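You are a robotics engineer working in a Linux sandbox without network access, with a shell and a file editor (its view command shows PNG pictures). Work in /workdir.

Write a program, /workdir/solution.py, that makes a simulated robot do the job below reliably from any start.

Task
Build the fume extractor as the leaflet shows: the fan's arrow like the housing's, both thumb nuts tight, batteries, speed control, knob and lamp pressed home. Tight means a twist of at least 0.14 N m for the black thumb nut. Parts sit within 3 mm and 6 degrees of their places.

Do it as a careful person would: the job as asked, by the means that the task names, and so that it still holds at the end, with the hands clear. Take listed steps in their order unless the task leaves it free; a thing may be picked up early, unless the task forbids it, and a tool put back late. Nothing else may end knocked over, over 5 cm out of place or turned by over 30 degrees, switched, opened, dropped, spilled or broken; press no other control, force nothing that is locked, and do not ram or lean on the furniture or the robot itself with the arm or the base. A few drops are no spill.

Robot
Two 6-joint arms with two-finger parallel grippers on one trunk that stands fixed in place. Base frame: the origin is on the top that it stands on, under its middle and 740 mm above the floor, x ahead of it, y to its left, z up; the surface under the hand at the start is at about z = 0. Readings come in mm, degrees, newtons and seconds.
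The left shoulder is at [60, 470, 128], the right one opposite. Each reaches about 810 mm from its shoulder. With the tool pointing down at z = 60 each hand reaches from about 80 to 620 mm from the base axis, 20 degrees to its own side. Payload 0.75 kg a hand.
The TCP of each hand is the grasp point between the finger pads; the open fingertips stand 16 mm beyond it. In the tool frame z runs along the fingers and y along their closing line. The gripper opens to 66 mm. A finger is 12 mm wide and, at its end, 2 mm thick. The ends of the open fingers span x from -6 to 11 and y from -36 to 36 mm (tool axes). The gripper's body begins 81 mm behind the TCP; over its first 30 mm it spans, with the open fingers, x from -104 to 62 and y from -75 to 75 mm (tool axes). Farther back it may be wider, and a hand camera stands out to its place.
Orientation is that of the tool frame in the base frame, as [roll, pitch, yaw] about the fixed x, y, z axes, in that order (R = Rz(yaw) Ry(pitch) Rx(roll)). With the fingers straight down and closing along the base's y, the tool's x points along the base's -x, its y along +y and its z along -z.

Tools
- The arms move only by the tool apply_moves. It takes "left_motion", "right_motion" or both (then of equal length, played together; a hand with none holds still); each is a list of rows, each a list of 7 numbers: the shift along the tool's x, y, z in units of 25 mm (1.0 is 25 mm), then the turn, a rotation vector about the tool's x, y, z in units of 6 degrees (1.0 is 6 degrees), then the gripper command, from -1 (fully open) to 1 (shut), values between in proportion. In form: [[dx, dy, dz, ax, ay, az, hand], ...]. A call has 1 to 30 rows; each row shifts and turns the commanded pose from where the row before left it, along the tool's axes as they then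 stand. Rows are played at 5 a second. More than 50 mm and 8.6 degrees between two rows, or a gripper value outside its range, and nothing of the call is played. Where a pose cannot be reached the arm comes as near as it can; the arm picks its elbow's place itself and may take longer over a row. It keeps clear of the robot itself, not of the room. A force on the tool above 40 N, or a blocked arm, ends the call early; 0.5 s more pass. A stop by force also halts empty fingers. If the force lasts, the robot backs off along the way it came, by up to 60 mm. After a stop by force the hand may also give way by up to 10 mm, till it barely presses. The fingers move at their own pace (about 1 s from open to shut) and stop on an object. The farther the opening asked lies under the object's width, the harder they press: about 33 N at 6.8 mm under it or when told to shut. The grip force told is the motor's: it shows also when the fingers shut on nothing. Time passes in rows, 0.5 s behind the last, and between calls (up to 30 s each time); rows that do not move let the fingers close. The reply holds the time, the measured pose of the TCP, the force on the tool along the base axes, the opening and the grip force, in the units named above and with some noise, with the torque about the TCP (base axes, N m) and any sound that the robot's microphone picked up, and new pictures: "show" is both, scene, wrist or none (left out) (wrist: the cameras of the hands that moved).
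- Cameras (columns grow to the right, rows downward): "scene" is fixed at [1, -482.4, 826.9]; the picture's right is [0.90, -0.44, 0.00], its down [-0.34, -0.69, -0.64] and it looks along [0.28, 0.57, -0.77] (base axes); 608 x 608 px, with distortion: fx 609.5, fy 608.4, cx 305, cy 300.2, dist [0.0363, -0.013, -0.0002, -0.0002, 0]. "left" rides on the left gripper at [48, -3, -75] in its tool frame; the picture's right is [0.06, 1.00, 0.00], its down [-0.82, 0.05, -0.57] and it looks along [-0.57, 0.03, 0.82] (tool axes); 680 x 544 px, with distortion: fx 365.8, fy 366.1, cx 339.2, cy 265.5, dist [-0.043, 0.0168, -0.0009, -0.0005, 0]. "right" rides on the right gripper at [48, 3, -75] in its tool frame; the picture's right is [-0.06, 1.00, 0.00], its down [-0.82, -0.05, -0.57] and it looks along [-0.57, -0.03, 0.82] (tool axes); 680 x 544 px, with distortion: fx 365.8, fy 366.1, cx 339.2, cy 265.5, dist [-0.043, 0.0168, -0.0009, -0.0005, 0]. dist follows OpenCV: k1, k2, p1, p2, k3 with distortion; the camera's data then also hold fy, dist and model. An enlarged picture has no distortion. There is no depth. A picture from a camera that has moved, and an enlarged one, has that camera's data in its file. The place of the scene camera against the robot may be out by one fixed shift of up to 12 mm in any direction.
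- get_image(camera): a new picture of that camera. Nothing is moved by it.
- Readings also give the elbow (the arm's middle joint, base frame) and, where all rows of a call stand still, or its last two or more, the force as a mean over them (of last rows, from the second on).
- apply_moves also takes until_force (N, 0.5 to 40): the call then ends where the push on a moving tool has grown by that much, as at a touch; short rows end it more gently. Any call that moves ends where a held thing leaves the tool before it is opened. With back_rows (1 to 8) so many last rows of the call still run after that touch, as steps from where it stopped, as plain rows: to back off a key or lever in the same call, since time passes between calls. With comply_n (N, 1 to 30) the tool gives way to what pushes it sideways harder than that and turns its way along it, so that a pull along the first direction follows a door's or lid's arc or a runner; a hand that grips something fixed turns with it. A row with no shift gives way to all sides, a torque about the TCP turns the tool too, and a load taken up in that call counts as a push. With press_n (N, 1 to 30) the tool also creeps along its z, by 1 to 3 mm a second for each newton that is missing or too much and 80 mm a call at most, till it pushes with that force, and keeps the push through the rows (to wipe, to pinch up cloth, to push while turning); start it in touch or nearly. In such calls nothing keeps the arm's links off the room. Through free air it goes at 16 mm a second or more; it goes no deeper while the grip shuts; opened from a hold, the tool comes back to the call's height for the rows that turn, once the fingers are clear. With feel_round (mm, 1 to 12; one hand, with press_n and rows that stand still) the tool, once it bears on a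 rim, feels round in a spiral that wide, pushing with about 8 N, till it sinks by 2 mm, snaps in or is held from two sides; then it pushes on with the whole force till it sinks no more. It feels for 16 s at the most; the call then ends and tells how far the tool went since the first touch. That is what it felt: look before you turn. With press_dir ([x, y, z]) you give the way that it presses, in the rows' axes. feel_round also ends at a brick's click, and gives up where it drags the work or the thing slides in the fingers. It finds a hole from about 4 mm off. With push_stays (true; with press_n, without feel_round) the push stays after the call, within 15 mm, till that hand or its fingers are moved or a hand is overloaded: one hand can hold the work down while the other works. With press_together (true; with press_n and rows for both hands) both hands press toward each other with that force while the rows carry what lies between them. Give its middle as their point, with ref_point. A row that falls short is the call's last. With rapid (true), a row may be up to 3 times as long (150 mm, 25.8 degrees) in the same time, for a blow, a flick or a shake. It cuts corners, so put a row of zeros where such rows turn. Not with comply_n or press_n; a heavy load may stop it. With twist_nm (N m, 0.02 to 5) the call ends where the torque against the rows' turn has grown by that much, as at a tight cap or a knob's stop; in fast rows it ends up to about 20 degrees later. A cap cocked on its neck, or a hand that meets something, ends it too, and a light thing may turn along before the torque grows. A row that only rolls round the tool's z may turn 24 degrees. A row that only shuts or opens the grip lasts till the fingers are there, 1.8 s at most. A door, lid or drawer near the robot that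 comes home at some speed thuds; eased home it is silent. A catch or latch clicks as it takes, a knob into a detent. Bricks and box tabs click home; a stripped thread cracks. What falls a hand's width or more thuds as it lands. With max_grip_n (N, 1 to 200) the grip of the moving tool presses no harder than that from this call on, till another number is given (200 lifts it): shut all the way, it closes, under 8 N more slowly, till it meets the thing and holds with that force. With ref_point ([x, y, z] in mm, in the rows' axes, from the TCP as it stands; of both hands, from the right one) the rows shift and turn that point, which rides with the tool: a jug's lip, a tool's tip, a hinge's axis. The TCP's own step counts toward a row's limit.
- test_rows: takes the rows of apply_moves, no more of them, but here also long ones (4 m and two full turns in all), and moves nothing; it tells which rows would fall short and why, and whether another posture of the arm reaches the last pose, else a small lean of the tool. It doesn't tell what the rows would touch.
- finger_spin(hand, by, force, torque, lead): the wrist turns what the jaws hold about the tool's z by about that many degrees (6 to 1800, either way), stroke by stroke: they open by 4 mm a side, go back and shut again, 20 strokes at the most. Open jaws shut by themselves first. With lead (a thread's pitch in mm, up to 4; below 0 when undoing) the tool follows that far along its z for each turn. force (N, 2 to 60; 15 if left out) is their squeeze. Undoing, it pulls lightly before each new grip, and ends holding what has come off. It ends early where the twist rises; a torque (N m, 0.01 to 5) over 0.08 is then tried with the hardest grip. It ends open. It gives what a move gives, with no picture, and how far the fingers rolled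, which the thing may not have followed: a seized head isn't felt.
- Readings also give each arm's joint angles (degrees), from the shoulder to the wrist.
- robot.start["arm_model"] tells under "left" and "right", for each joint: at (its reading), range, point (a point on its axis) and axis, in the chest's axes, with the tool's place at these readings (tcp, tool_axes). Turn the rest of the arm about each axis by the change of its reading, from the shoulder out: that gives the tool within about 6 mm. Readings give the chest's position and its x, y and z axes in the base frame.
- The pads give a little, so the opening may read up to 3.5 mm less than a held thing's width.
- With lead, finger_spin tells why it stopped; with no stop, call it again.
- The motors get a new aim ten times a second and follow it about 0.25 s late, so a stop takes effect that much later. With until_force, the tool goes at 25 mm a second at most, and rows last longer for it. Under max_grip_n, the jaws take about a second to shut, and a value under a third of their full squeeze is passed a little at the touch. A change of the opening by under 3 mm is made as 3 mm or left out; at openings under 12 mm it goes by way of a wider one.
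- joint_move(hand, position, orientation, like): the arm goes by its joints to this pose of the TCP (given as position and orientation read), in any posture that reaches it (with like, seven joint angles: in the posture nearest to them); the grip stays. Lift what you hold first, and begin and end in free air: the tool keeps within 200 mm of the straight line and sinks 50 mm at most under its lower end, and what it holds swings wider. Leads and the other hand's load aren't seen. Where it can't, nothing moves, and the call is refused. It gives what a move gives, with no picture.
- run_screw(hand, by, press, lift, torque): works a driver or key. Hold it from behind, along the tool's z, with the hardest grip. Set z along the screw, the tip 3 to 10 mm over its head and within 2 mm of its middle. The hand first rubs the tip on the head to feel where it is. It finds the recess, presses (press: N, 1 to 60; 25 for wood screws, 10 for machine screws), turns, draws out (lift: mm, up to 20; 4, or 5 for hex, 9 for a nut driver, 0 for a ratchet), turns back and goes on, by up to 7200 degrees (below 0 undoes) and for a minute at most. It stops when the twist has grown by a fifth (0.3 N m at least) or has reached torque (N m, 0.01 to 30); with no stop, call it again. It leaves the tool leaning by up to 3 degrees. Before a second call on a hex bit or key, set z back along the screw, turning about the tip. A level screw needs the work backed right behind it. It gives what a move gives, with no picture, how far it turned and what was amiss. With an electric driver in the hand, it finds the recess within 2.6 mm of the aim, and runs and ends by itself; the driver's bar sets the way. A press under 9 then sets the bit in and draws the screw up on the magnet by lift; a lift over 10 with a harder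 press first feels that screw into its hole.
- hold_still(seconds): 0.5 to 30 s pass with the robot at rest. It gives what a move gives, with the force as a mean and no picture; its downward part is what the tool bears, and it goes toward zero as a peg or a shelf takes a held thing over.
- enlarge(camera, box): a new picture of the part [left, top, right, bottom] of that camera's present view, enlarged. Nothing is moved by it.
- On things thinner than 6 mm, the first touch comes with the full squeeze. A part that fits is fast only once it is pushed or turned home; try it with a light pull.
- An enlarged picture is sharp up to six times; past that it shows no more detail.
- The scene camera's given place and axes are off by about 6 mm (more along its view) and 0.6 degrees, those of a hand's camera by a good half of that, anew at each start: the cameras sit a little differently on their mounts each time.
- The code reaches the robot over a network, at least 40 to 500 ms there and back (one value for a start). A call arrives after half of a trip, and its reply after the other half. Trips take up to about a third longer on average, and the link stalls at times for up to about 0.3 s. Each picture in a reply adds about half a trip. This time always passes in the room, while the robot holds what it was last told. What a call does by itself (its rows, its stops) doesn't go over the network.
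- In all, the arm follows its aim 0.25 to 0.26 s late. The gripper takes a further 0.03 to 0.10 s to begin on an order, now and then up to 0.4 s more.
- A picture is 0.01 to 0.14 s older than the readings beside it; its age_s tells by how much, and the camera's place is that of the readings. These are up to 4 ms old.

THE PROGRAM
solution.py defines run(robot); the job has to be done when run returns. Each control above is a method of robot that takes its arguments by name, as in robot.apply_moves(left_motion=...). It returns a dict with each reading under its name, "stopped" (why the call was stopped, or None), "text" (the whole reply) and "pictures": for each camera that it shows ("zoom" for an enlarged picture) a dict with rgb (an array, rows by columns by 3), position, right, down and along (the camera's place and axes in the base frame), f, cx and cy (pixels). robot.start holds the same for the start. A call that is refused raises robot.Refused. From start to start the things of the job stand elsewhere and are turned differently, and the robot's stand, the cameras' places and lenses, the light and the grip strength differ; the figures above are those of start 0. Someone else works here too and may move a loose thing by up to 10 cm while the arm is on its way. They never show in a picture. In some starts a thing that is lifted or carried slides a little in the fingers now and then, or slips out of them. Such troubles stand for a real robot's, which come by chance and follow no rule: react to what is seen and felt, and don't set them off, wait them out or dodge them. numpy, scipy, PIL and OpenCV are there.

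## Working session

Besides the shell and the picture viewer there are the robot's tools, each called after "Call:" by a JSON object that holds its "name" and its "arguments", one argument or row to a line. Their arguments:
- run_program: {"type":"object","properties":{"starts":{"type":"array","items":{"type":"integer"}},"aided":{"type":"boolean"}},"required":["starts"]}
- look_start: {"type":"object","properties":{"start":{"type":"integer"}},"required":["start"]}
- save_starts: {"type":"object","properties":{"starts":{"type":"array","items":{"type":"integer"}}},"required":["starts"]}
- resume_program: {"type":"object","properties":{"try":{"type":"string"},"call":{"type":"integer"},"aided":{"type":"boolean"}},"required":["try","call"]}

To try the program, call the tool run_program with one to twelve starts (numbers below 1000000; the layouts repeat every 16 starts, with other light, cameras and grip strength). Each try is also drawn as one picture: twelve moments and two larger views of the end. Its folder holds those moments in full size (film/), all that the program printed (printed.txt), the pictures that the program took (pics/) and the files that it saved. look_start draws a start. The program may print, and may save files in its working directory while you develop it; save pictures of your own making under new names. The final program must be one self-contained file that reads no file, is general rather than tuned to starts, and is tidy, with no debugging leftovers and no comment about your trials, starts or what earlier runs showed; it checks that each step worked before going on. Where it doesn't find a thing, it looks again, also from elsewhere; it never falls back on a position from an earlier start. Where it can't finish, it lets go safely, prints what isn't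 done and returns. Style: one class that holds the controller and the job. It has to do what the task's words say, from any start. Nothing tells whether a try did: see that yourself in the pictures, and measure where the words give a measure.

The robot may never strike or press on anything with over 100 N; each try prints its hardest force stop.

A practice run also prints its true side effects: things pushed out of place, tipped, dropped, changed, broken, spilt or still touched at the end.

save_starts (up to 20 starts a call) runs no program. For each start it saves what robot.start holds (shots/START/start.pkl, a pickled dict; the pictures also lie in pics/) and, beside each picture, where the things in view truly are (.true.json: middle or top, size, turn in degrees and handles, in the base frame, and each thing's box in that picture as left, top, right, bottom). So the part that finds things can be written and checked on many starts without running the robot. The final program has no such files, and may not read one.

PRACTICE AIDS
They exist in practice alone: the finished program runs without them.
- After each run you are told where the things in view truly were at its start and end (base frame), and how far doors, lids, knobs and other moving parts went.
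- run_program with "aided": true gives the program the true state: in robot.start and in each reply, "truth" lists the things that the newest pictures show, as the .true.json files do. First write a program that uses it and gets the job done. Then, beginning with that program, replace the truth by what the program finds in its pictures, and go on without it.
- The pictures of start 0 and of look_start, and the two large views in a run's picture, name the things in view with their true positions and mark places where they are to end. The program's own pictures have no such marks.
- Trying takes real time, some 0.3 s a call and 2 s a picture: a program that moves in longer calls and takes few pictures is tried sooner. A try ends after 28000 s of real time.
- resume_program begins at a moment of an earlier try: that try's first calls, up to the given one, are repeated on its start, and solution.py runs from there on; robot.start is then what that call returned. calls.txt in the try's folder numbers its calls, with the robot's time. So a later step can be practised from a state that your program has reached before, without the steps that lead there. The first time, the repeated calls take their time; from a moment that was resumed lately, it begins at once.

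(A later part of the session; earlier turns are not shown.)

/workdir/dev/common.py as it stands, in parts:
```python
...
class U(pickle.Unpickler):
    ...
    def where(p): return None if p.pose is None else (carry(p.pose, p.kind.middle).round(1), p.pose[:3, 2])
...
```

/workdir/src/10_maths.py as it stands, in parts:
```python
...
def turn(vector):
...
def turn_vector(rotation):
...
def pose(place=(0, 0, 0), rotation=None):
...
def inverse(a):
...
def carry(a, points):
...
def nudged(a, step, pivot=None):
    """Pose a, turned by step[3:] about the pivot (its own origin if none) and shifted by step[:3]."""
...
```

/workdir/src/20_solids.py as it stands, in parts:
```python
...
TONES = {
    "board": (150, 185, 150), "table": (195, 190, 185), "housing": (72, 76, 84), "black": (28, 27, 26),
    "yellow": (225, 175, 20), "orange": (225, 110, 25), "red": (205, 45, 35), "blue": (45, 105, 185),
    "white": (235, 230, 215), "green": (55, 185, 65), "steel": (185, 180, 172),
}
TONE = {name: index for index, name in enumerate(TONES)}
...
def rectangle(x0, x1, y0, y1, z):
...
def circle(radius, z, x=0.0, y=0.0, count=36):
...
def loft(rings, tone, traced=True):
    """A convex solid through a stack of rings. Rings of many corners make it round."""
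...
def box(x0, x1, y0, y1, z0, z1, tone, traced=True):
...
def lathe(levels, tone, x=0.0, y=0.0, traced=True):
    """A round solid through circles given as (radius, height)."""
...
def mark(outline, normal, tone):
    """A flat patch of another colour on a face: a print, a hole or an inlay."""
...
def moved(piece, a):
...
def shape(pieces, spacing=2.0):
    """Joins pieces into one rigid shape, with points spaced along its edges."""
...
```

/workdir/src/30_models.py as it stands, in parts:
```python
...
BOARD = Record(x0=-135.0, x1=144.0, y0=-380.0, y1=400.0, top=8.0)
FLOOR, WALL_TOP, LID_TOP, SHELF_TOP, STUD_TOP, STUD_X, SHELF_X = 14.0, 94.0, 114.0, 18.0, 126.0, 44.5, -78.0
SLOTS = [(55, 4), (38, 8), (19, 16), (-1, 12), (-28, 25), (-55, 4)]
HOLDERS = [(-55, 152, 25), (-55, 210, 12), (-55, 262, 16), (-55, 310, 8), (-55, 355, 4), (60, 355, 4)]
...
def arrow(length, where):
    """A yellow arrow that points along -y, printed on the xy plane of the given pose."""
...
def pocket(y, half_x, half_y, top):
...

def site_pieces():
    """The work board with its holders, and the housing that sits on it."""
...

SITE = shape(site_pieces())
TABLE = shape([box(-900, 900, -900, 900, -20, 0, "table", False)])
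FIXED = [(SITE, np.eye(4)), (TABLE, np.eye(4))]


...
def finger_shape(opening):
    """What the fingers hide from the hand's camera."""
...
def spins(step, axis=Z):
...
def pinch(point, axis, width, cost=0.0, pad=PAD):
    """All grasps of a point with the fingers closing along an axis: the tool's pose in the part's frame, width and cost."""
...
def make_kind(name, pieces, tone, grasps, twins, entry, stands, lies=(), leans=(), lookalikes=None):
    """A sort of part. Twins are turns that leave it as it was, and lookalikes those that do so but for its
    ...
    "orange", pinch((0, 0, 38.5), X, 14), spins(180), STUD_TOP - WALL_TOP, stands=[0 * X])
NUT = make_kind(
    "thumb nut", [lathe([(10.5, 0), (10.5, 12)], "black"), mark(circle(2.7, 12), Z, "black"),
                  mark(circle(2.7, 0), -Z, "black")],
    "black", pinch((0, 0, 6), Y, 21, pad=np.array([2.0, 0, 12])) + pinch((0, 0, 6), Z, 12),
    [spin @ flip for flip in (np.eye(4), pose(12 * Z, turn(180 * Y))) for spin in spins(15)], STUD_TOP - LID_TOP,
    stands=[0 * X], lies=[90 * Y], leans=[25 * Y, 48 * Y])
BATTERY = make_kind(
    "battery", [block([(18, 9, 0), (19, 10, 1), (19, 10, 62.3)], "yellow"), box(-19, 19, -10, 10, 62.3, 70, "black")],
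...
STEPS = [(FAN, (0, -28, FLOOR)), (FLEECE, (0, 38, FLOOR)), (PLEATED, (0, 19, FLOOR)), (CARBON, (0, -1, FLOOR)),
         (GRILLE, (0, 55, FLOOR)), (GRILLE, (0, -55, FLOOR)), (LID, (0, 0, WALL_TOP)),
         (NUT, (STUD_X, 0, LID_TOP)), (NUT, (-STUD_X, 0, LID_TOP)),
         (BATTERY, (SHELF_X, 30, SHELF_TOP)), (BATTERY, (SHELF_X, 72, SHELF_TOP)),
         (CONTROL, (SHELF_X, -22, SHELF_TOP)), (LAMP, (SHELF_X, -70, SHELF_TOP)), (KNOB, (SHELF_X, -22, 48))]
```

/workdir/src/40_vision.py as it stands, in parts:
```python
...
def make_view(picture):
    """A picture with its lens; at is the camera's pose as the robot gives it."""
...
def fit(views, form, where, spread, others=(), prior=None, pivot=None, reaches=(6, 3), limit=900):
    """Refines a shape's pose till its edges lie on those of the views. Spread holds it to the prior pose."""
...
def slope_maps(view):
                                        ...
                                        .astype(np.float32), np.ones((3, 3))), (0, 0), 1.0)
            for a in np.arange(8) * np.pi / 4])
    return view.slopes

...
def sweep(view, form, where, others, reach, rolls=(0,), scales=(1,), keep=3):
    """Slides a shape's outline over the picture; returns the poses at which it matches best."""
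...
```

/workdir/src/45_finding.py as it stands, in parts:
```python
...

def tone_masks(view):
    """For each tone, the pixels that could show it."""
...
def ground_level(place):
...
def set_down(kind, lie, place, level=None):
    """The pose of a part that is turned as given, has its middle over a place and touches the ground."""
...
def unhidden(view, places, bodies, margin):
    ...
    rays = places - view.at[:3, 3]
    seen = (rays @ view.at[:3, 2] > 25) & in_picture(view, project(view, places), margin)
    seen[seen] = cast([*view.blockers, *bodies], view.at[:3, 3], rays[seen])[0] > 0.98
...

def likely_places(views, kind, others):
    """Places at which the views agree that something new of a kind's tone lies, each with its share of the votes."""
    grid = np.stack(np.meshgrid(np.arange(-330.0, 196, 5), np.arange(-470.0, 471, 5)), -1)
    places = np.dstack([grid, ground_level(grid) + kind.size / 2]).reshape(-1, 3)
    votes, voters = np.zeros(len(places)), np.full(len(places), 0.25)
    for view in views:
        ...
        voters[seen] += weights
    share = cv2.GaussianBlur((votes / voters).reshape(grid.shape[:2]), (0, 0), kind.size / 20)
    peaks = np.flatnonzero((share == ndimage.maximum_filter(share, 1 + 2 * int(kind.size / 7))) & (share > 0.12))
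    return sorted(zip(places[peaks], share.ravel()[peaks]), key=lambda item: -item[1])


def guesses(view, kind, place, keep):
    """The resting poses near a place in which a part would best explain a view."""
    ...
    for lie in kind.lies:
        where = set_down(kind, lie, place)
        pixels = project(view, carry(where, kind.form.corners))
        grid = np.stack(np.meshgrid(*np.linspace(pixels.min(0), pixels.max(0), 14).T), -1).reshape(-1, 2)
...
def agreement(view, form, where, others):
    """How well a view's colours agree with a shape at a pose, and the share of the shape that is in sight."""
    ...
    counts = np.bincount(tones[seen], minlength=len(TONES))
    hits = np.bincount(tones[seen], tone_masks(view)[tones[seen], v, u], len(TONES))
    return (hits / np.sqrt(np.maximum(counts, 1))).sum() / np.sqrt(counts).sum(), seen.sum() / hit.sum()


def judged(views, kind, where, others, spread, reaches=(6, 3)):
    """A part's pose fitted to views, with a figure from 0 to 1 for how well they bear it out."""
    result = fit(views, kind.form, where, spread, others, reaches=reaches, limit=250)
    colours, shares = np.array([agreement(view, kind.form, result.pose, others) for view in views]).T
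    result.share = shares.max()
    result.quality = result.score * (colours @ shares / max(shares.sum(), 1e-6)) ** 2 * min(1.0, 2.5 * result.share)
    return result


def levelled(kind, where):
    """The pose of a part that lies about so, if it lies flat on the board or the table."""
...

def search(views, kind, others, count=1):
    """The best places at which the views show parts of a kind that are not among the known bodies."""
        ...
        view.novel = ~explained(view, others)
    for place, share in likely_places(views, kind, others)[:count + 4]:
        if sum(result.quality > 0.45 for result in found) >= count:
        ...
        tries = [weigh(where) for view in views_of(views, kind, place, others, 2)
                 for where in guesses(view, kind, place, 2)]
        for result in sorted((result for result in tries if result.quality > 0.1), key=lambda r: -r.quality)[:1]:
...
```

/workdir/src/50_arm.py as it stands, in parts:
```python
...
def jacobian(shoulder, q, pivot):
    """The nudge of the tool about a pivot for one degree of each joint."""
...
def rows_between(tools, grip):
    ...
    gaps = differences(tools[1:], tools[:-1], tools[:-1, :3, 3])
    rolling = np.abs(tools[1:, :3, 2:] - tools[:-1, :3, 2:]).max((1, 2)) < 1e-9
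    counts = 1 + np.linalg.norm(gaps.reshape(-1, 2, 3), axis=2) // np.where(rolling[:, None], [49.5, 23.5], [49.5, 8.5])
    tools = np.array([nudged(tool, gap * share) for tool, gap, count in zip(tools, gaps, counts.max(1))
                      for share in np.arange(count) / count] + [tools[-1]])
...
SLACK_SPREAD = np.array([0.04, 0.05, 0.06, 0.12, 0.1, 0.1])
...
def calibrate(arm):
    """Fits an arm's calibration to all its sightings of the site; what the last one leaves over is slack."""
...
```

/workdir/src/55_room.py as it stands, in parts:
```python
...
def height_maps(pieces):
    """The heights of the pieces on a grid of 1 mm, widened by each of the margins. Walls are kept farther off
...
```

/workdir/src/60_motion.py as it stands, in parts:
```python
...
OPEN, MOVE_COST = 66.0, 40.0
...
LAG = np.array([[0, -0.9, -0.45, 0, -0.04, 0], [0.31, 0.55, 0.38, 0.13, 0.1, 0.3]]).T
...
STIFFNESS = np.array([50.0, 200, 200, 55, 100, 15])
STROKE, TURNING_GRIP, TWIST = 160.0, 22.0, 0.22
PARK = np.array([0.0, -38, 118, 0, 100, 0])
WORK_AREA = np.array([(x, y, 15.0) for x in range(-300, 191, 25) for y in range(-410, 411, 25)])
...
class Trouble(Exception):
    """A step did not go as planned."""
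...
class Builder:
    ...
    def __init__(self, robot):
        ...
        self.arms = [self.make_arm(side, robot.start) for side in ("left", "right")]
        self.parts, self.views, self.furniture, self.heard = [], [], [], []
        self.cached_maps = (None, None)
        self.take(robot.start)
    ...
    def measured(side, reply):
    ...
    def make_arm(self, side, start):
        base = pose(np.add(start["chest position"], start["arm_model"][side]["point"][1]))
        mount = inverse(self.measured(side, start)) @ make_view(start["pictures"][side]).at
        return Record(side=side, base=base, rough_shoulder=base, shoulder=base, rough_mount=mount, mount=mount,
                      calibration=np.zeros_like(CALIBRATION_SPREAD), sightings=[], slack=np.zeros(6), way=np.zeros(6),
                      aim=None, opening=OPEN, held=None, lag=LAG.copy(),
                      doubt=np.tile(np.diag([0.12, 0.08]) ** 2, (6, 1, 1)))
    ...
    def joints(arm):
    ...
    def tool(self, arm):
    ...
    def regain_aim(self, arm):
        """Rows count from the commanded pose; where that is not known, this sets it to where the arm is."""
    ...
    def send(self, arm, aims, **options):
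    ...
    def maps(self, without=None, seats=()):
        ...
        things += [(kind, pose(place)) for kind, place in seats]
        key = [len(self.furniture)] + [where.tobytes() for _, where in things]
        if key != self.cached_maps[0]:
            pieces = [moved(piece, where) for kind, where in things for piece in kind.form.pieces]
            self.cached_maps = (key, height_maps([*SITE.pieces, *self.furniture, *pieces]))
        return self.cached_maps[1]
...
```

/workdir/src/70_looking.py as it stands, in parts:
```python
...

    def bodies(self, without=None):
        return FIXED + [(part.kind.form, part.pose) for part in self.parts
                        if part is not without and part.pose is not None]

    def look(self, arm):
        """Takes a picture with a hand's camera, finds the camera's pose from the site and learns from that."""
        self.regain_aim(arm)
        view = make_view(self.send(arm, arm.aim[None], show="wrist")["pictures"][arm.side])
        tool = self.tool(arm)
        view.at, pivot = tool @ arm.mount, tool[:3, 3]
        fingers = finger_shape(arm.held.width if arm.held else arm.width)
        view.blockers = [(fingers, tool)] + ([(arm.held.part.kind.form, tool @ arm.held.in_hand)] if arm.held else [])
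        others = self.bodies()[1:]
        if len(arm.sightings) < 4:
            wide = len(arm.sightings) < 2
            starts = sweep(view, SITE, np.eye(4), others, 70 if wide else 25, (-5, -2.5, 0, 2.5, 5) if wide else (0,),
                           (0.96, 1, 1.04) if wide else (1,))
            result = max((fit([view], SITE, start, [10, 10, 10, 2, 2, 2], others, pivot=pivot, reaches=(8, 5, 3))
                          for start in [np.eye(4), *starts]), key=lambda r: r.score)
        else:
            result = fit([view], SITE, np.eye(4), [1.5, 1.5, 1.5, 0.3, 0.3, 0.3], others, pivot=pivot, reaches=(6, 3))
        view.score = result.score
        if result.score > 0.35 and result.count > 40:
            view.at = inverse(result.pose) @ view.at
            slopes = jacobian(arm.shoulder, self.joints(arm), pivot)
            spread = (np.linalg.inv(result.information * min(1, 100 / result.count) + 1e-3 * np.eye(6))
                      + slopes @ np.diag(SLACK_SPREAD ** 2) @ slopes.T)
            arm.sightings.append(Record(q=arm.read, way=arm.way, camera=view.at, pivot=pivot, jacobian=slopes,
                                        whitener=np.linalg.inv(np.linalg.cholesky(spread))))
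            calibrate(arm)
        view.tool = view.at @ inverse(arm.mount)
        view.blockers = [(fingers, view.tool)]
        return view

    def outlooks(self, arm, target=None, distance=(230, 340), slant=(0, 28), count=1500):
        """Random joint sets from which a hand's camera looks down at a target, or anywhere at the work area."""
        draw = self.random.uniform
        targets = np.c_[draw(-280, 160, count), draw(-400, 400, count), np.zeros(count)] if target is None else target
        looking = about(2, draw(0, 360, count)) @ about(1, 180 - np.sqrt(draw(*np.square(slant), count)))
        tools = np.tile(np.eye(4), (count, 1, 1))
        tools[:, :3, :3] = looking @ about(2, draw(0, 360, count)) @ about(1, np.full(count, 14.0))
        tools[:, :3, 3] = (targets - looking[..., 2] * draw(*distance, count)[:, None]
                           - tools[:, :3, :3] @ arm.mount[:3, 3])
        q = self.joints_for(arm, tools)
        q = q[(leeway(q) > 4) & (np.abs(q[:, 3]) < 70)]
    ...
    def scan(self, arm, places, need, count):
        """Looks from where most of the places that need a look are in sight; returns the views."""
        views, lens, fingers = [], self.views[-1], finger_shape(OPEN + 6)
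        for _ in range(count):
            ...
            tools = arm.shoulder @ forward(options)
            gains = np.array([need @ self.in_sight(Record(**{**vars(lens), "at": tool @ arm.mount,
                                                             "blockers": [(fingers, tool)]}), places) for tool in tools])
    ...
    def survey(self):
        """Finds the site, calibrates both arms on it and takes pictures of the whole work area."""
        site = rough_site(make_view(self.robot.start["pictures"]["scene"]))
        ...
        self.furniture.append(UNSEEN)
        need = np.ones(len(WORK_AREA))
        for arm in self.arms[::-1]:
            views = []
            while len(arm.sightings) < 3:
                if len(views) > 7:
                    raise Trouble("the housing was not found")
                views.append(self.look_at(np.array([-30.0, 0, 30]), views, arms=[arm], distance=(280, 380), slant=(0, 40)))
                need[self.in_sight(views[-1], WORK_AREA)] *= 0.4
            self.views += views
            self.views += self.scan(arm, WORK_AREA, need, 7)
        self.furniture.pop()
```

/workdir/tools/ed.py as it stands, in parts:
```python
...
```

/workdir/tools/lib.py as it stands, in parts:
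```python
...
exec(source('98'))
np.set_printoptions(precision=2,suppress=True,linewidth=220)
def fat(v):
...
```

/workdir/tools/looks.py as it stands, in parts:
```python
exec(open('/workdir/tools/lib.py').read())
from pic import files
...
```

View /workdir/pics/m.png

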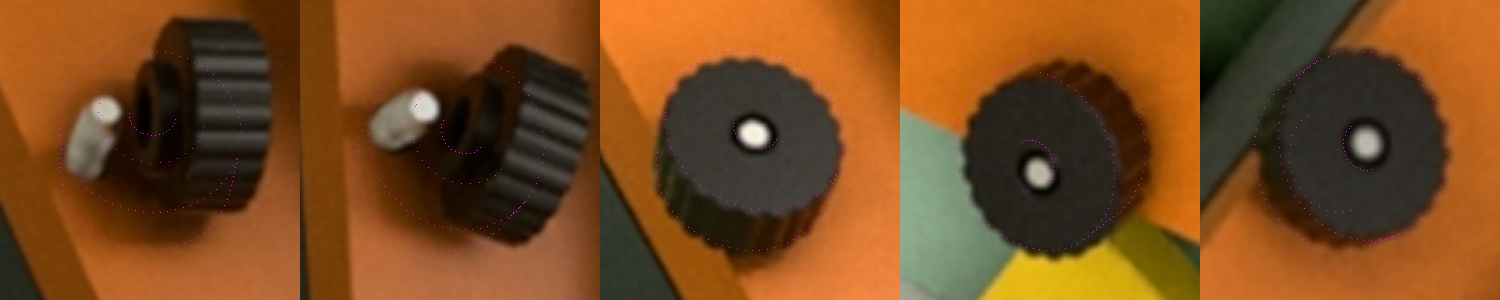

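```bash
cd /workdir; cp -r src /tmp/src015; cat > /tmp/e.py <<'E'
import sys;sys.path.insert(0,'/workdir/tools')
from ed import *
f='src/30_models.py'
method(f,'site_pieces','''
def bench_pieces():
    """The work board with its holders and with the stops that the housing sits between."""
    top = BOARD.top
    return [box(BOARD.x0, BOARD.x1, BOARD.y0, BOARD.y1, 0, top, "board"),
            mark(rectangle(-128.6, -115.5, -348.7, -276.3, top), Z, "yellow"),
            box(-114, -105.3, -35, 35, top, 15, "black"), box(51.5, 60.1, -35, 35, top, 15, "black"),
            lathe([(9, top), (9, 20)], "black", -23, -280),
            *[box(-10, 40, side * 62.1, side * 71, top, 15, "black") for side in (-1, 1)],
            *[box(x - 44.4, x + 44.4, y - t / 2 - 4.3, y + t / 2 + 4.3, top, 25.4, "black") for x, y, t in HOLDERS],
            *[box(25.5, 74.5, y - 15.5, y + 15.5, top, 19.4, "black") for y in (-155, -220)]]


def housing_pieces():
    pieces = [box(-40.6, 40.6, -62, 62, BOARD.top, FLOOR, "housing"),
              box(-105, -51, -88, 88, BOARD.top, SHELF_TOP, "housing"),
              lathe([(8, SHELF_TOP), (8, 30)], "steel", SHELF_X, -70), mark(circle(2.9, 30, SHELF_X, -70), Z, "black"),
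              *pocket(72, 19.3, 10.3, 39.7), *pocket(30, 19.3, 10.3, 39.7), *pocket(-22, 13.3, 15.3, 27.7),
              *arrow(47.5, pose((-51, -0.5, 69.5), turn(-90 * Y)))]
    ends = [62] + [y + side * (t / 2 + 0.3) for y, t in SLOTS for side in (1, -1)] + [-62]
    for side in (-1, 1):
        pieces += [box(side * 40.6, side * 51, -62, 62, BOARD.top, WALL_TOP, "housing"),
                   lathe([(2.5, WALL_TOP), (2.5, STUD_TOP - 1), (1.5, STUD_TOP)], "steel", side * STUD_X)]
        pieces += [loft([rectangle(side * 35.5, side * 40.6, low + lead, high - lead, z)
                         for lead, z in ((0, FLOOR), (0, WALL_TOP - 2), (1.5, WALL_TOP))], "housing")
                   for high, low in zip(ends[::2], ends[1::2])]
        x = SHELF_X + 8 * side
        pieces += [mark(rectangle(x - 2.1, x + 2.1, y - 3.2, y + 3.2, SHELF_TOP), Z, "yellow") for y in (72, 30)]
    return pieces


def site_shape(housing):
    return shape(BENCH.pieces + [moved(piece, housing) for piece in HOUSING.pieces])
''')
sub(f,'SITE = shape(site_pieces())\n','BENCH, HOUSING = shape(bench_pieces()), shape(housing_pieces())\n')
sub(f,'FIXED = [(SITE, np.eye(4)), (TABLE, np.eye(4))]\n','')
s=open('/workdir/'+f).read(); a=s.index('NUT = make_kind('); b=s.index('BATTERY = make_kind(')
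s=s[:a]+'''NUT = make_kind(
    "thumb nut", [lathe([(6, 0), (6, 3.2)], "black"), lathe([(10.7, 3.2), (10.7, 12)], "black"),
                  mark(circle(2.8, 12), Z, "black"), mark(circle(2.8, 0), -Z, "black")],
    "black", pinch((0, 0, 7.6), Y, 21.4, pad=np.array([4.0, 0, 12.5])) + pinch((0, 0, 6), Z, 12, 5),
    spins(15), STUD_TOP - LID_TOP, stands=[0 * X, 90 * Y], lies=[180 * Y], leans=[22 * Y, 45 * Y, 150 * Y])
'''+s[b:]
open('/workdir/'+f,'w').write(s)
sub('src/20_solids.py','"white": (235, 230, 215)','"white": (200, 195, 180)')
sub('tools/lib.py',"np.set_printoptions","SITE=site_shape(np.eye(4));FIXED=[(SITE,np.eye(4)),(TABLE,np.eye(4))]\nnp.set_printoptions")
E
python3 /tmp/e.py; cat > /tmp/a.py <<'E'
exec(open('/workdir/tools/looks.py').read())
for run in sys.argv[1:]:
    K=Looks(run);H=np.eye(4);out=[];t0=time.time()
    for n in list(K.L)[::3]:
        v=K.view(n);O=K.bodies(n)[1:]; l=K.L[n]
        if l['held']: v.blockers.append((STEPS[l['held'][0]][0].form,l['tool']@l['held'][1]))
        r=fit([v],site_shape(H),np.eye(4),[1.5,1.5,1.5,.3,.3,.3],O,pivot=v.tool[:3,3],reaches=(6,3))
        if r.score<.45 or r.count<40: continue
        v.at=inverse(r.pose)@v.at
        h=fit([v],HOUSING,H,[.6,.6,.01,.01,.01,.4],[(BENCH,np.eye(4))]+O,reaches=(7,3))
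        if h.count>100 and h.score>.5:
            H=pose(h.pose[:3,3]*[1,1,0],turn(turn_vector(h.pose)*Z)); out.append(f'{n}:{r.score:.2f}/{h.score:.2f}({H[0,3]:.1f},{H[1,3]:.1f},{turn_vector(H)[2]:.1f})'.replace('0.','.'))
    print(run,round(time.time()-t0),' '.join(out))
E
python3 /tmp/a.py 015_start3 & python3 /tmp/a.py 015_start4; wait
```

```text
015_start4 15 11:.82/.86(-.3,.3,.2) 17:.65/.75(-.2,.2,-.0) 30:.64/.67(-.2,.2,.1) 36:.69/.74(-.1,.0,-.0) 49:.79/.78(-.1,.1,.0) 60:.78/.75(-.1,.1,-.0) 66:.82/.79(-.3,.0,-.0) 110:.79/.72(-.2,.1,.0) 127:.72/.67(-.3,.2,-.1) 137:.80/.77(-.1,.2,-.0) 156:.71/.67(-.1,.4,-.0) 179:.75/.73(-.1,.3,.0) 199:.77/.73(-.1,.3,-.0) 212:.79/.73(-.1,.2,.0) 239:.68/.71(-.1,.2,.1) 337:.65/.61(-.3,.2,.0) 430:.59/.63(-.4,.1,-.1) 449:.64/.62(-.2,.1,-.0) 572:.78/.52(-.2,-.0,-.1) 585:.81/.81(-.1,-.1,-.2) 604:.67/.78(-.3,.2,.1) 619:.64/.66(-.4,.2,.1) 631:.74/.71(-.4,.2,.2) 675:.74/.66(-.4,.2,.2) 704:.63/.67(-.5,.3,.3) 719:.59/.60(-.4,.2,.2) 726:.60/.62(-.4,.0,.2) 789:.69/.68(-.5,-.0,.2) 805:.60/.55(-.5,-.2,.4) 812:.75/.60(-.5,-.4,.3) 818:.74/.66(-.5,-.4,.3)
015_start3 16 5:.74/.76(.0,-.0,-.0) 11:.82/.86(-.3,.2,.2) 31:.74/.73(-.3,.2,.1) 37:.69/.78(-.4,-.0,-.1) 50:.87/.86(-.3,.0,-.0) 70:.80/.78(-.2,.1,-.1) 80:.81/.79(-.2,.2,-.0) 99:.71/.67(-.2,.1,-.1) 121:.80/.77(-.1,.2,-.0) 133:.75/.68(.0,.2,.0) 152:.76/.65(.1,.3,.0) 164:.82/.80(.1,.3,-.0) 189:.75/.69(.0,.2,-.0) 195:.83/.71(.0,.2,.1) 201:.86/.80(.0,.1,-.0) 207:.79/.66(-.1,.0,-.0) 218:.82/.82(-.2,.1,.1) 458:.68/.72(-.3,.4,-1.4) 542:.75/.73(-.2,.5,-1.4) 1084:.66/.64(.1,.7,-.5) 1121:.52/.64(.3,.5,-.5) 1140:.69/.66(.7,.8,-.1) 1175:.75/.68(.5,.7,-.1)
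```

```bash
cd /workdir; cat > /tmp/a.py <<'E'
exec(open('/workdir/tools/looks.py').read())
for run in sys.argv[1:]:
    K=Looks(run);H=np.eye(4);out=[];t0=time.time();ims=[]
    for n in [n for n in K.L if 380<n<1300][::2]:
        v=K.view(n);O=K.bodies(n)[1:]; l=K.L[n]
        if l['held']: v.blockers.append((STEPS[l['held'][0]][0].form,l['tool']@l['held'][1]))
        r=fit([v],site_shape(H),np.eye(4),[1.5,1.5,1.5,.3,.3,.3],O,pivot=v.tool[:3,3],reaches=(6,3))
        if r.score<.4 or r.count<40: out.append(f'{n}:x{r.score:.2f}');continue
        v.at=inverse(r.pose)@v.at
        h=max((fit([v],HOUSING,nudged(H,[0,0,0,0,0,a]),[.6,.6,.01,.01,.01,.5],[(BENCH,np.eye(4))]+O,reaches=(7,3),limit=400) for a in (0,-1,1)),key=lambda r:r.score)
        if h.count>60 and h.score>.45:
            H=pose(h.pose[:3,3]*[1,1,0],turn(turn_vector(h.pose)*Z)); out.append(f'{n}:{r.score:.2f}/{h.score:.2f}({H[0,3]:.1f},{H[1,3]:.1f},{turn_vector(H)[2]:.1f})'.replace('0.','.'))
        else: out.append(f'{n}:{r.score:.2f}/{h.score:.2f}#{h.count:.0f}'.replace('0.','.'))
        if l['held'] and len(ims)<4 and n>700 and (n>900 or len(ims)<2): ims.append(overlay(v,[(site_shape(H),np.eye(4),(255,0,255))]+[(f,w,(0,255,255)) for f,w in O[1:]]))
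    print(run,round(time.time()-t0),' '.join(out)); mont(ims,2)
E
python3 /tmp/a.py 015_start3
```

```text
015_start3 10 389:.71/.81#21 393:.79/.64#19 398:.86/.79#7 458:.68/.70#59 462:.61/.83(-.3,-.0,-1.2) 467:.84/.62#14 514:.80/.51#38 518:.82/.82#21 526:.93/.00#0 542:.73/.72(-.3,-.3,-1.5) 555:.73/.70#58 561:.81/.67#57 640:x0.84 651:.54/.16#104 661:.54/.18#125 669:x0.24 678:.43/.21#49 686:.41/.18#81 697:x0.40 715:.41/.18#77 733:.42/.26#81 751:x0.38 772:.48/.33#28 783:.45/.29#28 794:.43/.40#84 812:.43/.27#81 830:.45/.30#79 848:.45/.30#81 866:.44/.31#80 886:.50/.30#40 898:.48/.26#96 909:.57/.37#87 927:.53/.41#82 946:.51/.41#86 964:.52/.39#81 983:.42/.34#57 993:.49/.44#93 1006:.50/.51(-.0,-.8,-1.0) 1018:.58/.74(-.0,.6,.1) 1023:x0.88 1034:.84/.00#0 1043:.91/.00#0 1056:x0.47 1066:.63/.59#25 1079:.68/.67(.0,.6,.1) 1084:.72/.65(-.1,.7,.2) 1098:.63/.63#49 1114:.61/.57#36 1121:.56/.69#59 1135:.89/.30#1 1142:.78/.65(-.3,1.1,.5) 1146:.80/.47#47 1154:.68/.73#41 1170:.53/.51#53 1175:.74/.67(-.0,.6,.0) 1186:.63/.54(.2,.6,.1) 1191:.75/.32#17 1199:x0.54 1210:x0.42 1226:x0.28 1244:x0.42 1262:x0.38 1282:.94/.00#0 1292:.94/.00#0
```

View /workdir/pics/m.png

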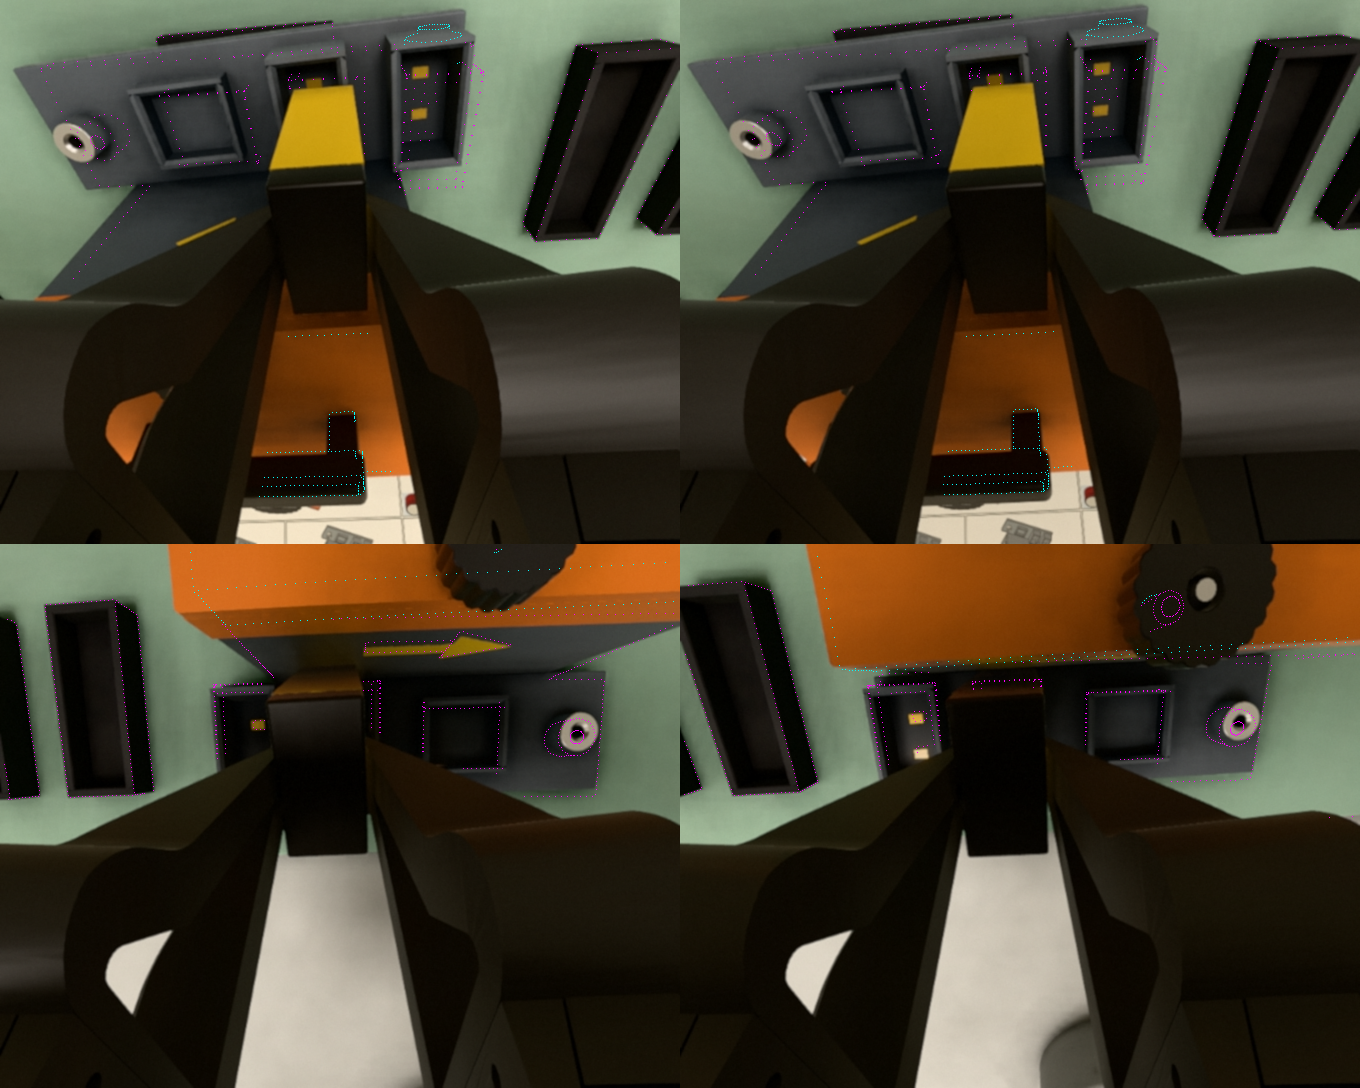

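```bash
cd /workdir; cat > /tmp/e.py <<'E'
import sys;sys.path.insert(0,'/workdir/tools')
from ed import *
# ---- vision
f='src/40_vision.py'
sub(f,"            for a in np.arange(8) * np.pi / 4])\n    return view.slopes","            for a in np.arange(8) * np.pi / 4]).astype(np.float16)\n    return view.slopes.astype(np.float32)")
s=open('/workdir/'+f).read().rstrip('\n')+'''


def seek_site(view, site, others, pivot):
    """Fits the site to a view whose camera may be well off its pose."""
    def best_of(starts):
        return max((fit([view], site, start, [10, 10, 10, 2, 2, 2], others, pivot=pivot, reaches=(8, 5, 3), limit=500)
                    for start in starts), key=lambda result: result.score)

    best = best_of([np.eye(4), *sweep(view, site, np.eye(4), others, 70, (-5, -2.5, 0, 2.5, 5), (0.96, 1, 1.04))])
    for tilt in (2.0, 4.0, 2.0):
        if best.score < 0.68 and best.matches:
            focus = carry(best.pose, np.median(best.matches[0].edges.local, axis=0))
            best = best_of([best.pose] + [nudged(best.pose, np.r_[0, 0, 0, tilt * spin[:3, 0]], focus)
                                          for spin in spins(60)])
    return best


'''
open('/workdir/'+f,'w').write(s)
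# ---- finding
f='src/45_finding.py'
sub(f,'''    hits = np.bincount(tones[seen], tone_masks(view)[tones[seen], v, u], len(TONES))
''','''    masks = tone_masks(view)[:, v, u]
    shaded = masks[TONE["housing"]] * (tones[seen] == TONE["white"]) + masks[TONE["dark"]]
    hits = np.bincount(tones[seen], np.maximum(masks[tones[seen], np.arange(len(u))], 0.7 * shaded), len(TONES))
''') if 0 else 0
method(f,'judged','''
def judged(views, kind, where, others, spread, reaches=(6, 3)):
    """A part's pose fitted to views, with two figures from 0 to 1 for how well they bear it out: quality for a
    part that is sought, and belief, which allows for shade and reflections, for one that is expected there."""
    result = fit(views, kind.form, where, spread, others, reaches=reaches, limit=250)
    colours, shares = np.array([agreement(view, kind.form, result.pose, others) for view in views]).T
    colour, outline = colours @ shares / max(shares.sum(), 1e-6), result.score * min(1.0, 2.5 * shares.max())
    result.quality, result.belief = outline * colour ** 2, outline * min(1.0, 0.25 + 1.25 * colour)
    return result
''')
sub(f,'''def likely_places(views, kind, others):
    """Places at which the views agree that something new of a kind's tone lies, each with its share of the votes."""
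    grid = np.stack(np.meshgrid(np.arange(-330.0, 196, 5), np.arange(-470.0, 471, 5)), -1)
    places = np.dstack([grid, ground_level(grid) + kind.size / 2]).reshape(-1, 3)
''','''def likely_places(views, kind, others, floor):
    """Places at which the views agree that something new of a kind's tone lies, each with its share of the votes.
    Floor gives the height at which it would lie for each point of the search grid, or NaN where it can't be."""
    places = np.dstack([SEARCH_GRID, floor + kind.size / 2]).reshape(-1, 3)
''')
sub(f,".reshape(grid.shape[:2]), (0, 0)",".reshape(floor.shape), (0, 0)")
sub(f,"    peaks = np.flatnonzero((share == ndimage.maximum_filter(share, 1 + 2 * int(kind.size / 7))) & (share > 0.12))","    peaks = np.flatnonzero((share == ndimage.maximum_filter(share, 1 + 2 * int(kind.size / 7))) & (share > 0.12)\n                           & np.isfinite(floor))")
sub(f,"    seen = (rays @ view.at[:3, 2] > 25) & in_picture","    seen = (rays @ view.at[:3, 2] > 25) & in_picture")
sub(f,"        where = set_down(kind, lie, place)\n","        where = set_down(kind, lie, place, level)\n")
sub(f,"def guesses(view, kind, place, keep):","def guesses(view, kind, place, level, keep):")
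sub(f,"def search(views, kind, others, count=1):","def search(views, kind, others, floor, count=1):")
sub(f,"likely_places(views, kind, others)[:count + 4]","likely_places(views, kind, others, floor)[:count + 4]")
sub(f,"guesses(view, kind, place, 2)]","guesses(view, kind, place, place[2] - kind.size / 2, 2)]")
sub(f,"def tone_masks(view):","SEARCH_GRID = np.stack(np.meshgrid(np.arange(-330.0, 196, 5), np.arange(-470.0, 471, 5)), -1)\n\n\ndef tone_masks(view):")
# ---- arm
f='src/50_arm.py'
sub(f,'''    rolling = np.abs(tools[1:, :3, 2:] - tools[:-1, :3, 2:]).max((1, 2)) < 1e-9
    counts = 1 + np.linalg.norm(gaps.reshape(-1, 2, 3), axis=2) // np.where(rolling[:, None], [49.5, 23.5], [49.5, 8.5])
''','''    counts = 1 + np.linalg.norm(gaps.reshape(-1, 2, 3), axis=2) // [49.5, 8.5]
''')
# ---- motion
f='src/60_motion.py'
method(f,'roll','')
sub(f,"STROKE, TURNING_GRIP, TWIST = 160.0, 22.0, 0.22","STROKE, TURNING_GRIP, TWIST, NUT_GRIP = 108.0, 26.0, 0.17, np.array([3.5, 0.0, 15.5])")
sub(f,"        self.parts, self.views, self.furniture, self.heard = [], [], [], []\n","        self.parts, self.furniture, self.heard = [], [], []\n        self.housing, self.site = np.eye(4), site_shape(np.eye(4))\n")
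sub(f,"aim=None, opening=OPEN, held=None, lag=LAG.copy(),","aim=None, opening=OPEN, held=None, lag=LAG.copy(), lens=lens,")
sub(f,'''        mount = inverse(self.measured(side, start)) @ make_view(start["pictures"][side]).at''','''        lens = make_view(start["pictures"][side])
        mount = inverse(self.measured(side, start)) @ lens.at''')
sub(f,"height_maps([*SITE.pieces,","height_maps([*self.site.pieces,")
sub(f,"key = [len(self.furniture)] +","key = [len(self.furniture), self.housing.round(1).tobytes()] +")
# ---- looking
f='src/70_looking.py'
method(f,'bodies','''
    def bodies(self, without=None):
        return [(self.site, np.eye(4)), (TABLE, np.eye(4))] + [
            (part.kind.form, part.pose) for part in self.parts if part is not without and part.pose is not None]
''')
method(f,'look','''
    def look(self, arm):
        """Takes a picture with a hand's camera, finds the camera's pose from the site and learns from that."""
        self.regain_aim(arm)
        view = make_view(self.send(arm, arm.aim[None], show="wrist")["pictures"][arm.side])
        tool, others = self.tool(arm), self.bodies()[1:]
        view.at, pivot = tool @ arm.mount, tool[:3, 3]
        self.block(view, arm, tool)
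        rough = len(arm.sightings) < 3
        result = fit([view], self.site, np.eye(4), [1.5, 1.5, 1.5, 0.3, 0.3, 0.3], others, pivot=pivot)
        if rough or result.score < 0.5 and result.count > 150:
            sought = seek_site(view, self.site, others, pivot)
            result = sought if sought.score > max(result.score + 0.15 * (not rough), 0.55) else result
        view.score, view.sighted = result.score, result.score > (0.55 if rough else 0.42) and result.count > 40
        if view.sighted:
            view.at = inverse(result.pose) @ view.at
            slopes = jacobian(arm.shoulder, self.joints(arm), pivot)
            trust = min(1, 100 / result.count) * min(1, result.score / 0.65) ** 4
            spread = (np.linalg.inv(trust * result.information + 1e-3 * np.eye(6))
                      + slopes @ np.diag(SLACK_SPREAD ** 2) @ slopes.T)
            arm.sightings.append(Record(q=arm.read, way=arm.way, camera=view.at, pivot=pivot, jacobian=slopes,
                                        whitener=np.linalg.inv(np.linalg.cholesky(spread))))
            calibrate(arm)
        view.tool = view.at @ inverse(arm.mount)
        self.block(view, arm, view.tool)
        if view.sighted and not rough:
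            self.track_housing(view)
        del view.blockers[1:]
        return view

    @staticmethod
    def block(view, arm, tool):
        view.blockers = [(finger_shape(arm.held.width if arm.held else arm.width), tool)]
        view.blockers += [(arm.held.part.kind.form, tool @ arm.held.in_hand)] if arm.held else []

    def track_housing(self, view):
        """Follows the housing, which has some play between its stops, together with what is fitted to it."""
        others, best = [(BENCH, np.eye(4))] + self.bodies()[1:], None
        for yaw in (0, -1.2, 1.2):
            result = fit([view], HOUSING, nudged(self.housing, yaw * np.r_[0, 0, 0, Z]), [0.3, 0.3, 0.01, 0.01, 0.01, 0.3],
                         others)
            best = result if best is None or result.score > best.score + 0.06 else best
            if best.score > 0.65 or best.count < 40:
                break
        if best.score > 0.5 and best.count > 40:
            found = pose(best.pose[:3, 3] * [1, 1, 0], turn(turn_vector(best.pose) * Z))
            for part in self.parts:
                part.pose = found @ inverse(self.housing) @ part.pose if part.fitted else part.pose
            self.housing, self.site = found, site_shape(found)
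''')
sub(f,"views, lens, fingers = [], self.views[-1], finger_shape(OPEN + 6)","views, fingers = [], finger_shape(OPEN + 6)")
sub(f,"**vars(lens)","**vars(arm.lens)")
sub(f,'''        need = np.ones(len(WORK_AREA))
        for arm in self.arms[::-1]:
            views = []
            while len(arm.sightings) < 3:
                if len(views) > 7:
                    raise Trouble("the housing was not found")
                views.append(self.look_at(np.array([-30.0, 0, 30]), views, arms=[arm], distance=(280, 380), slant=(0, 40)))
                need[self.in_sight(views[-1], WORK_AREA)] *= 0.4
            self.views += views
            self.views += self.scan(arm, WORK_AREA, need, 7)
        self.furniture.pop()

''','''        need, views = np.ones(len(WORK_AREA)), []
        for arm in self.arms[::-1]:
            first = []
            while len(arm.sightings) < 3:
                if len(first) > 9:
                    raise Trouble("the housing was not found")
                first.append(self.look_at(np.array([-30.0, 0, 30]), first, arms=[arm], distance=(280, 380), slant=(0, 40)))
                need[self.in_sight(first[-1], WORK_AREA)] *= 0.4 if first[-1].sighted else 1
            views += [view for view in first if view.sighted] + self.scan(arm, WORK_AREA, need, 7)
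        self.furniture.pop()
        return views
''')
sub(f,'''calibrates both arms on it and takes pictures of the whole work area."""''','''calibrates both arms on it and returns views of the whole work area."""''')
E
python3 /tmp/e.py; cat tools/findtest.py; grep -n "STAND UP" -A22 runs/015_start4/notes.txt | cut -c1-170 | sed -n 1,48p
```

```text
exec(open('/workdir/tools/lib.py').read())
from truth import things
NAMES={'extractor fan':FAN,'fleece filter':FLEECE,'pleated filter':PLEATED,'carbon filter':CARBON,'intake grille':GRILLE,'extractor lid':LID,'black thumb nut':NUT,'slide-in battery':BATTERY,'speed control':CONTROL,'pilot lamp':LAMP,'speed knob':KNOB}
def load(s):
    f=sorted(glob.glob(f'/workdir/runs/0*_start{s}/survey.pkl'))[-1]
    views,arms,log=pickle.load(open(f,'rb'))
    return [fat(v) for v in views],arms
def truth(s):
    T=things(s);h=[t for t in T if 'housing' in t['name']][0]
    o=np.array(h['centre'])*[1,1,0]+[27,0,0]
    return [(NAMES[t['name']],np.array(t['centre'])-o,t) for t in T if t['name'] in NAMES]
if __name__=='__main__':
  for s in map(int,sys.argv[1:]):
    views,arms=load(s);T=truth(s);print(s,end=': ')
    others=list(FIXED)
    held=[(k,pose((x,y,12))) for k,(x,y,t) in zip((FAN,CARBON,PLEATED,FLEECE,GRILLE,GRILLE),HOLDERS)]
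    for i,(kind,w) in enumerate(held):
        o=others+[(k.form,p) for j,(k,p) in enumerate(held) if j>i]
        r=judged(views_of(views,kind,carry(w,kind.middle)+[0,0,20],o,3),kind,w,o,[1,1,.5,1,1,1],(4,3))
        if r.quality>.3 or kind is not FAN: others.append((kind.form,r.pose))
    t0=time.time()
    for kind in (LID,BATTERY,LAMP,KNOB,FAN,CONTROL,NUT):
        if any(f is kind.form for f,_ in others): continue
        n=sum(k is kind for k,_ in STEPS)
        found=search(views,kind,others,n)
        print(kind.name.split()[-1][:4],end=' ')
        for i,r in enumerate(found[:n+1]):
            m=carry(r.pose,kind.middle);d,tl=min([(np.linalg.norm(m-c),t['tilt']) for k,c,t in T if k is kind]+[(999,0)])
            tilt=angle_between(r.pose[:3,2],Z);e=min(abs(tilt-tl),abs(180-tilt-tl))
            print(('%.2f/%.1f' if i<n else '(%.2f/%.1f)')%(r.quality,r.seed),end=' ')
            if i<n and (d>1.5 or e>4): print(f'!d{d:.1f} t{tilt:.0f}/{tl}',end=' ')
        if len(found)<n: print('MISSING',end=' ')
        others+=[(kind.form,r.pose) for r in found[:n]]
    print(round(time.time()-t0),'s')
41:[40 90s] STAND UP (array([-207.6,  156.2,   12.6]), array([-0.09, -1.  ,  0.  ]))
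42-[44 131s]   push 3.0 miss [ 0.35 -0.18  1.06 -0.08 -0.14  0.08] F [-0.1 -1.8 13.3]
43-[45 133s]   followed 5 [-2.25 -4.41  1.15 -0.69  0.21 -0.1 ] [-5.   5.2  6.8]
44-[49 139s] look l 0.79 [ 0.32 -0.04  0.39 -0.11 -0.04 -0.12]
45-[51 144s] look l 0.86 [ 0.71 -0.89 -0.79  0.14 -0.04  0.12]
46-[51 144s] EXAMINE fan True (array([-187.6,  156.7,   12.6]), array([-0.06, -1.  , -0.  ]))
47-[51 144s] CHECKPOINT in 0
48:[51 144s] STAND UP (array([-187.6,  156.7,   12.6]), array([-0.06, -1.  , -0.  ]))
49-[53 154s] look l 0.00 [-0.   0.1 -0.   0.   0.   0. ]
50-[54 156s]   settle from [ 0.23  0.22 -0.27  0.04 -0.14  0.18] to [ 0.23  0.22 -0.27  0.04 -0.14  0.18]
51-[56 165s]   followed 23 [-5.   -0.71  2.94 -0.13  0.24 -0.2 ] [-6.4  7.9 17.4]
52-[60 172s] look l 0.78 [ 0.54  0.15  0.33 -0.11  0.02 -0.04]
53-[62 176s] look l 0.86 [ 0.35 -0.83 -0.17  0.09  0.11 -0.02]
54-[62 176s] EXAMINE fan False (array([-130.4,  156.7,   45.7]), array([-0.  , -1.  ,  0.06]))
55-[62 176s] TROUBLE in stand_up Lost('the fan did not stand up') ['stand_up', 'tip_up']
56-[62 176s] BACK OFF
57-[62 176s] RECOVER fan (array([-130.4,  156.7,   45.7]), array([-0.  , -1.  ,  0.06]))
58-[64 183s] look l 0.81 [-0.19  0.13  0.08  0.03  0.03 -0.12]
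59-[66 188s] look l 0.81 [ 0.47 -0.19  0.25  0.06  0.22  0.02]
60-[66 188s] CHECKPOINT search fan True
61-[66 188s] FOUND fan (array([-208.2,  426.9,   41.6]), array([-0.12,  0.01,  0.99]))
62-[66 188s] CHECKPOINT found
63-[68 195s] look l 0.69 [ 0.09 -0.49  1.3   0.05  0.09  0.05]
64-[70 201s] look l 0.87 [-0.2  -0.08 -0.05  0.03  0.04  0.02]
65-[72 205s] look l 0.80 [-0.23  0.02  0.18  0.24 -0.01  0.08]
66-[75 213s] look l 0.76 [-0.09  0.1   0.   -0.    0.    0.1 ]
67-[77 220s] look l 0.85 [-0.2  -0.22  0.05  0.04 -0.06 -0.01]
68-[77 220s] SHOVE (array([-208.2,  427. ,   41.5]), array([-0.65,  0.75, -0.09]))
69-[77 220s] TROUBLE in shove Trouble("the fan lies where it can't be grasped") ['shove']
70-[77 220s] BACK OFF
```

```bash
cd /workdir; python3 tools/pic.py 015_start4 4 .56 51 53 60 62; grep -n "followed" runs/014_start{7,12}/notes.txt | cut -c1-200
```

```text
runs/014_start7/notes.txt:29:[44 156s]   followed 23 [-3.78  1.11  2.15 -0.    0.41 -0.17] [-6.6  7.8 15.9]
runs/014_start12/notes.txt:29:[42 130s]   followed 26 [ 0.17 -7.39  0.12 -1.9  -0.48  0.26] [ 2.2 -8.9  9. ]
runs/014_start12/notes.txt:36:[55 162s]   followed 23 [-6.45  0.14  1.19  0.37  0.6  -0.72] [-6.3  7.9 13.6]
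```

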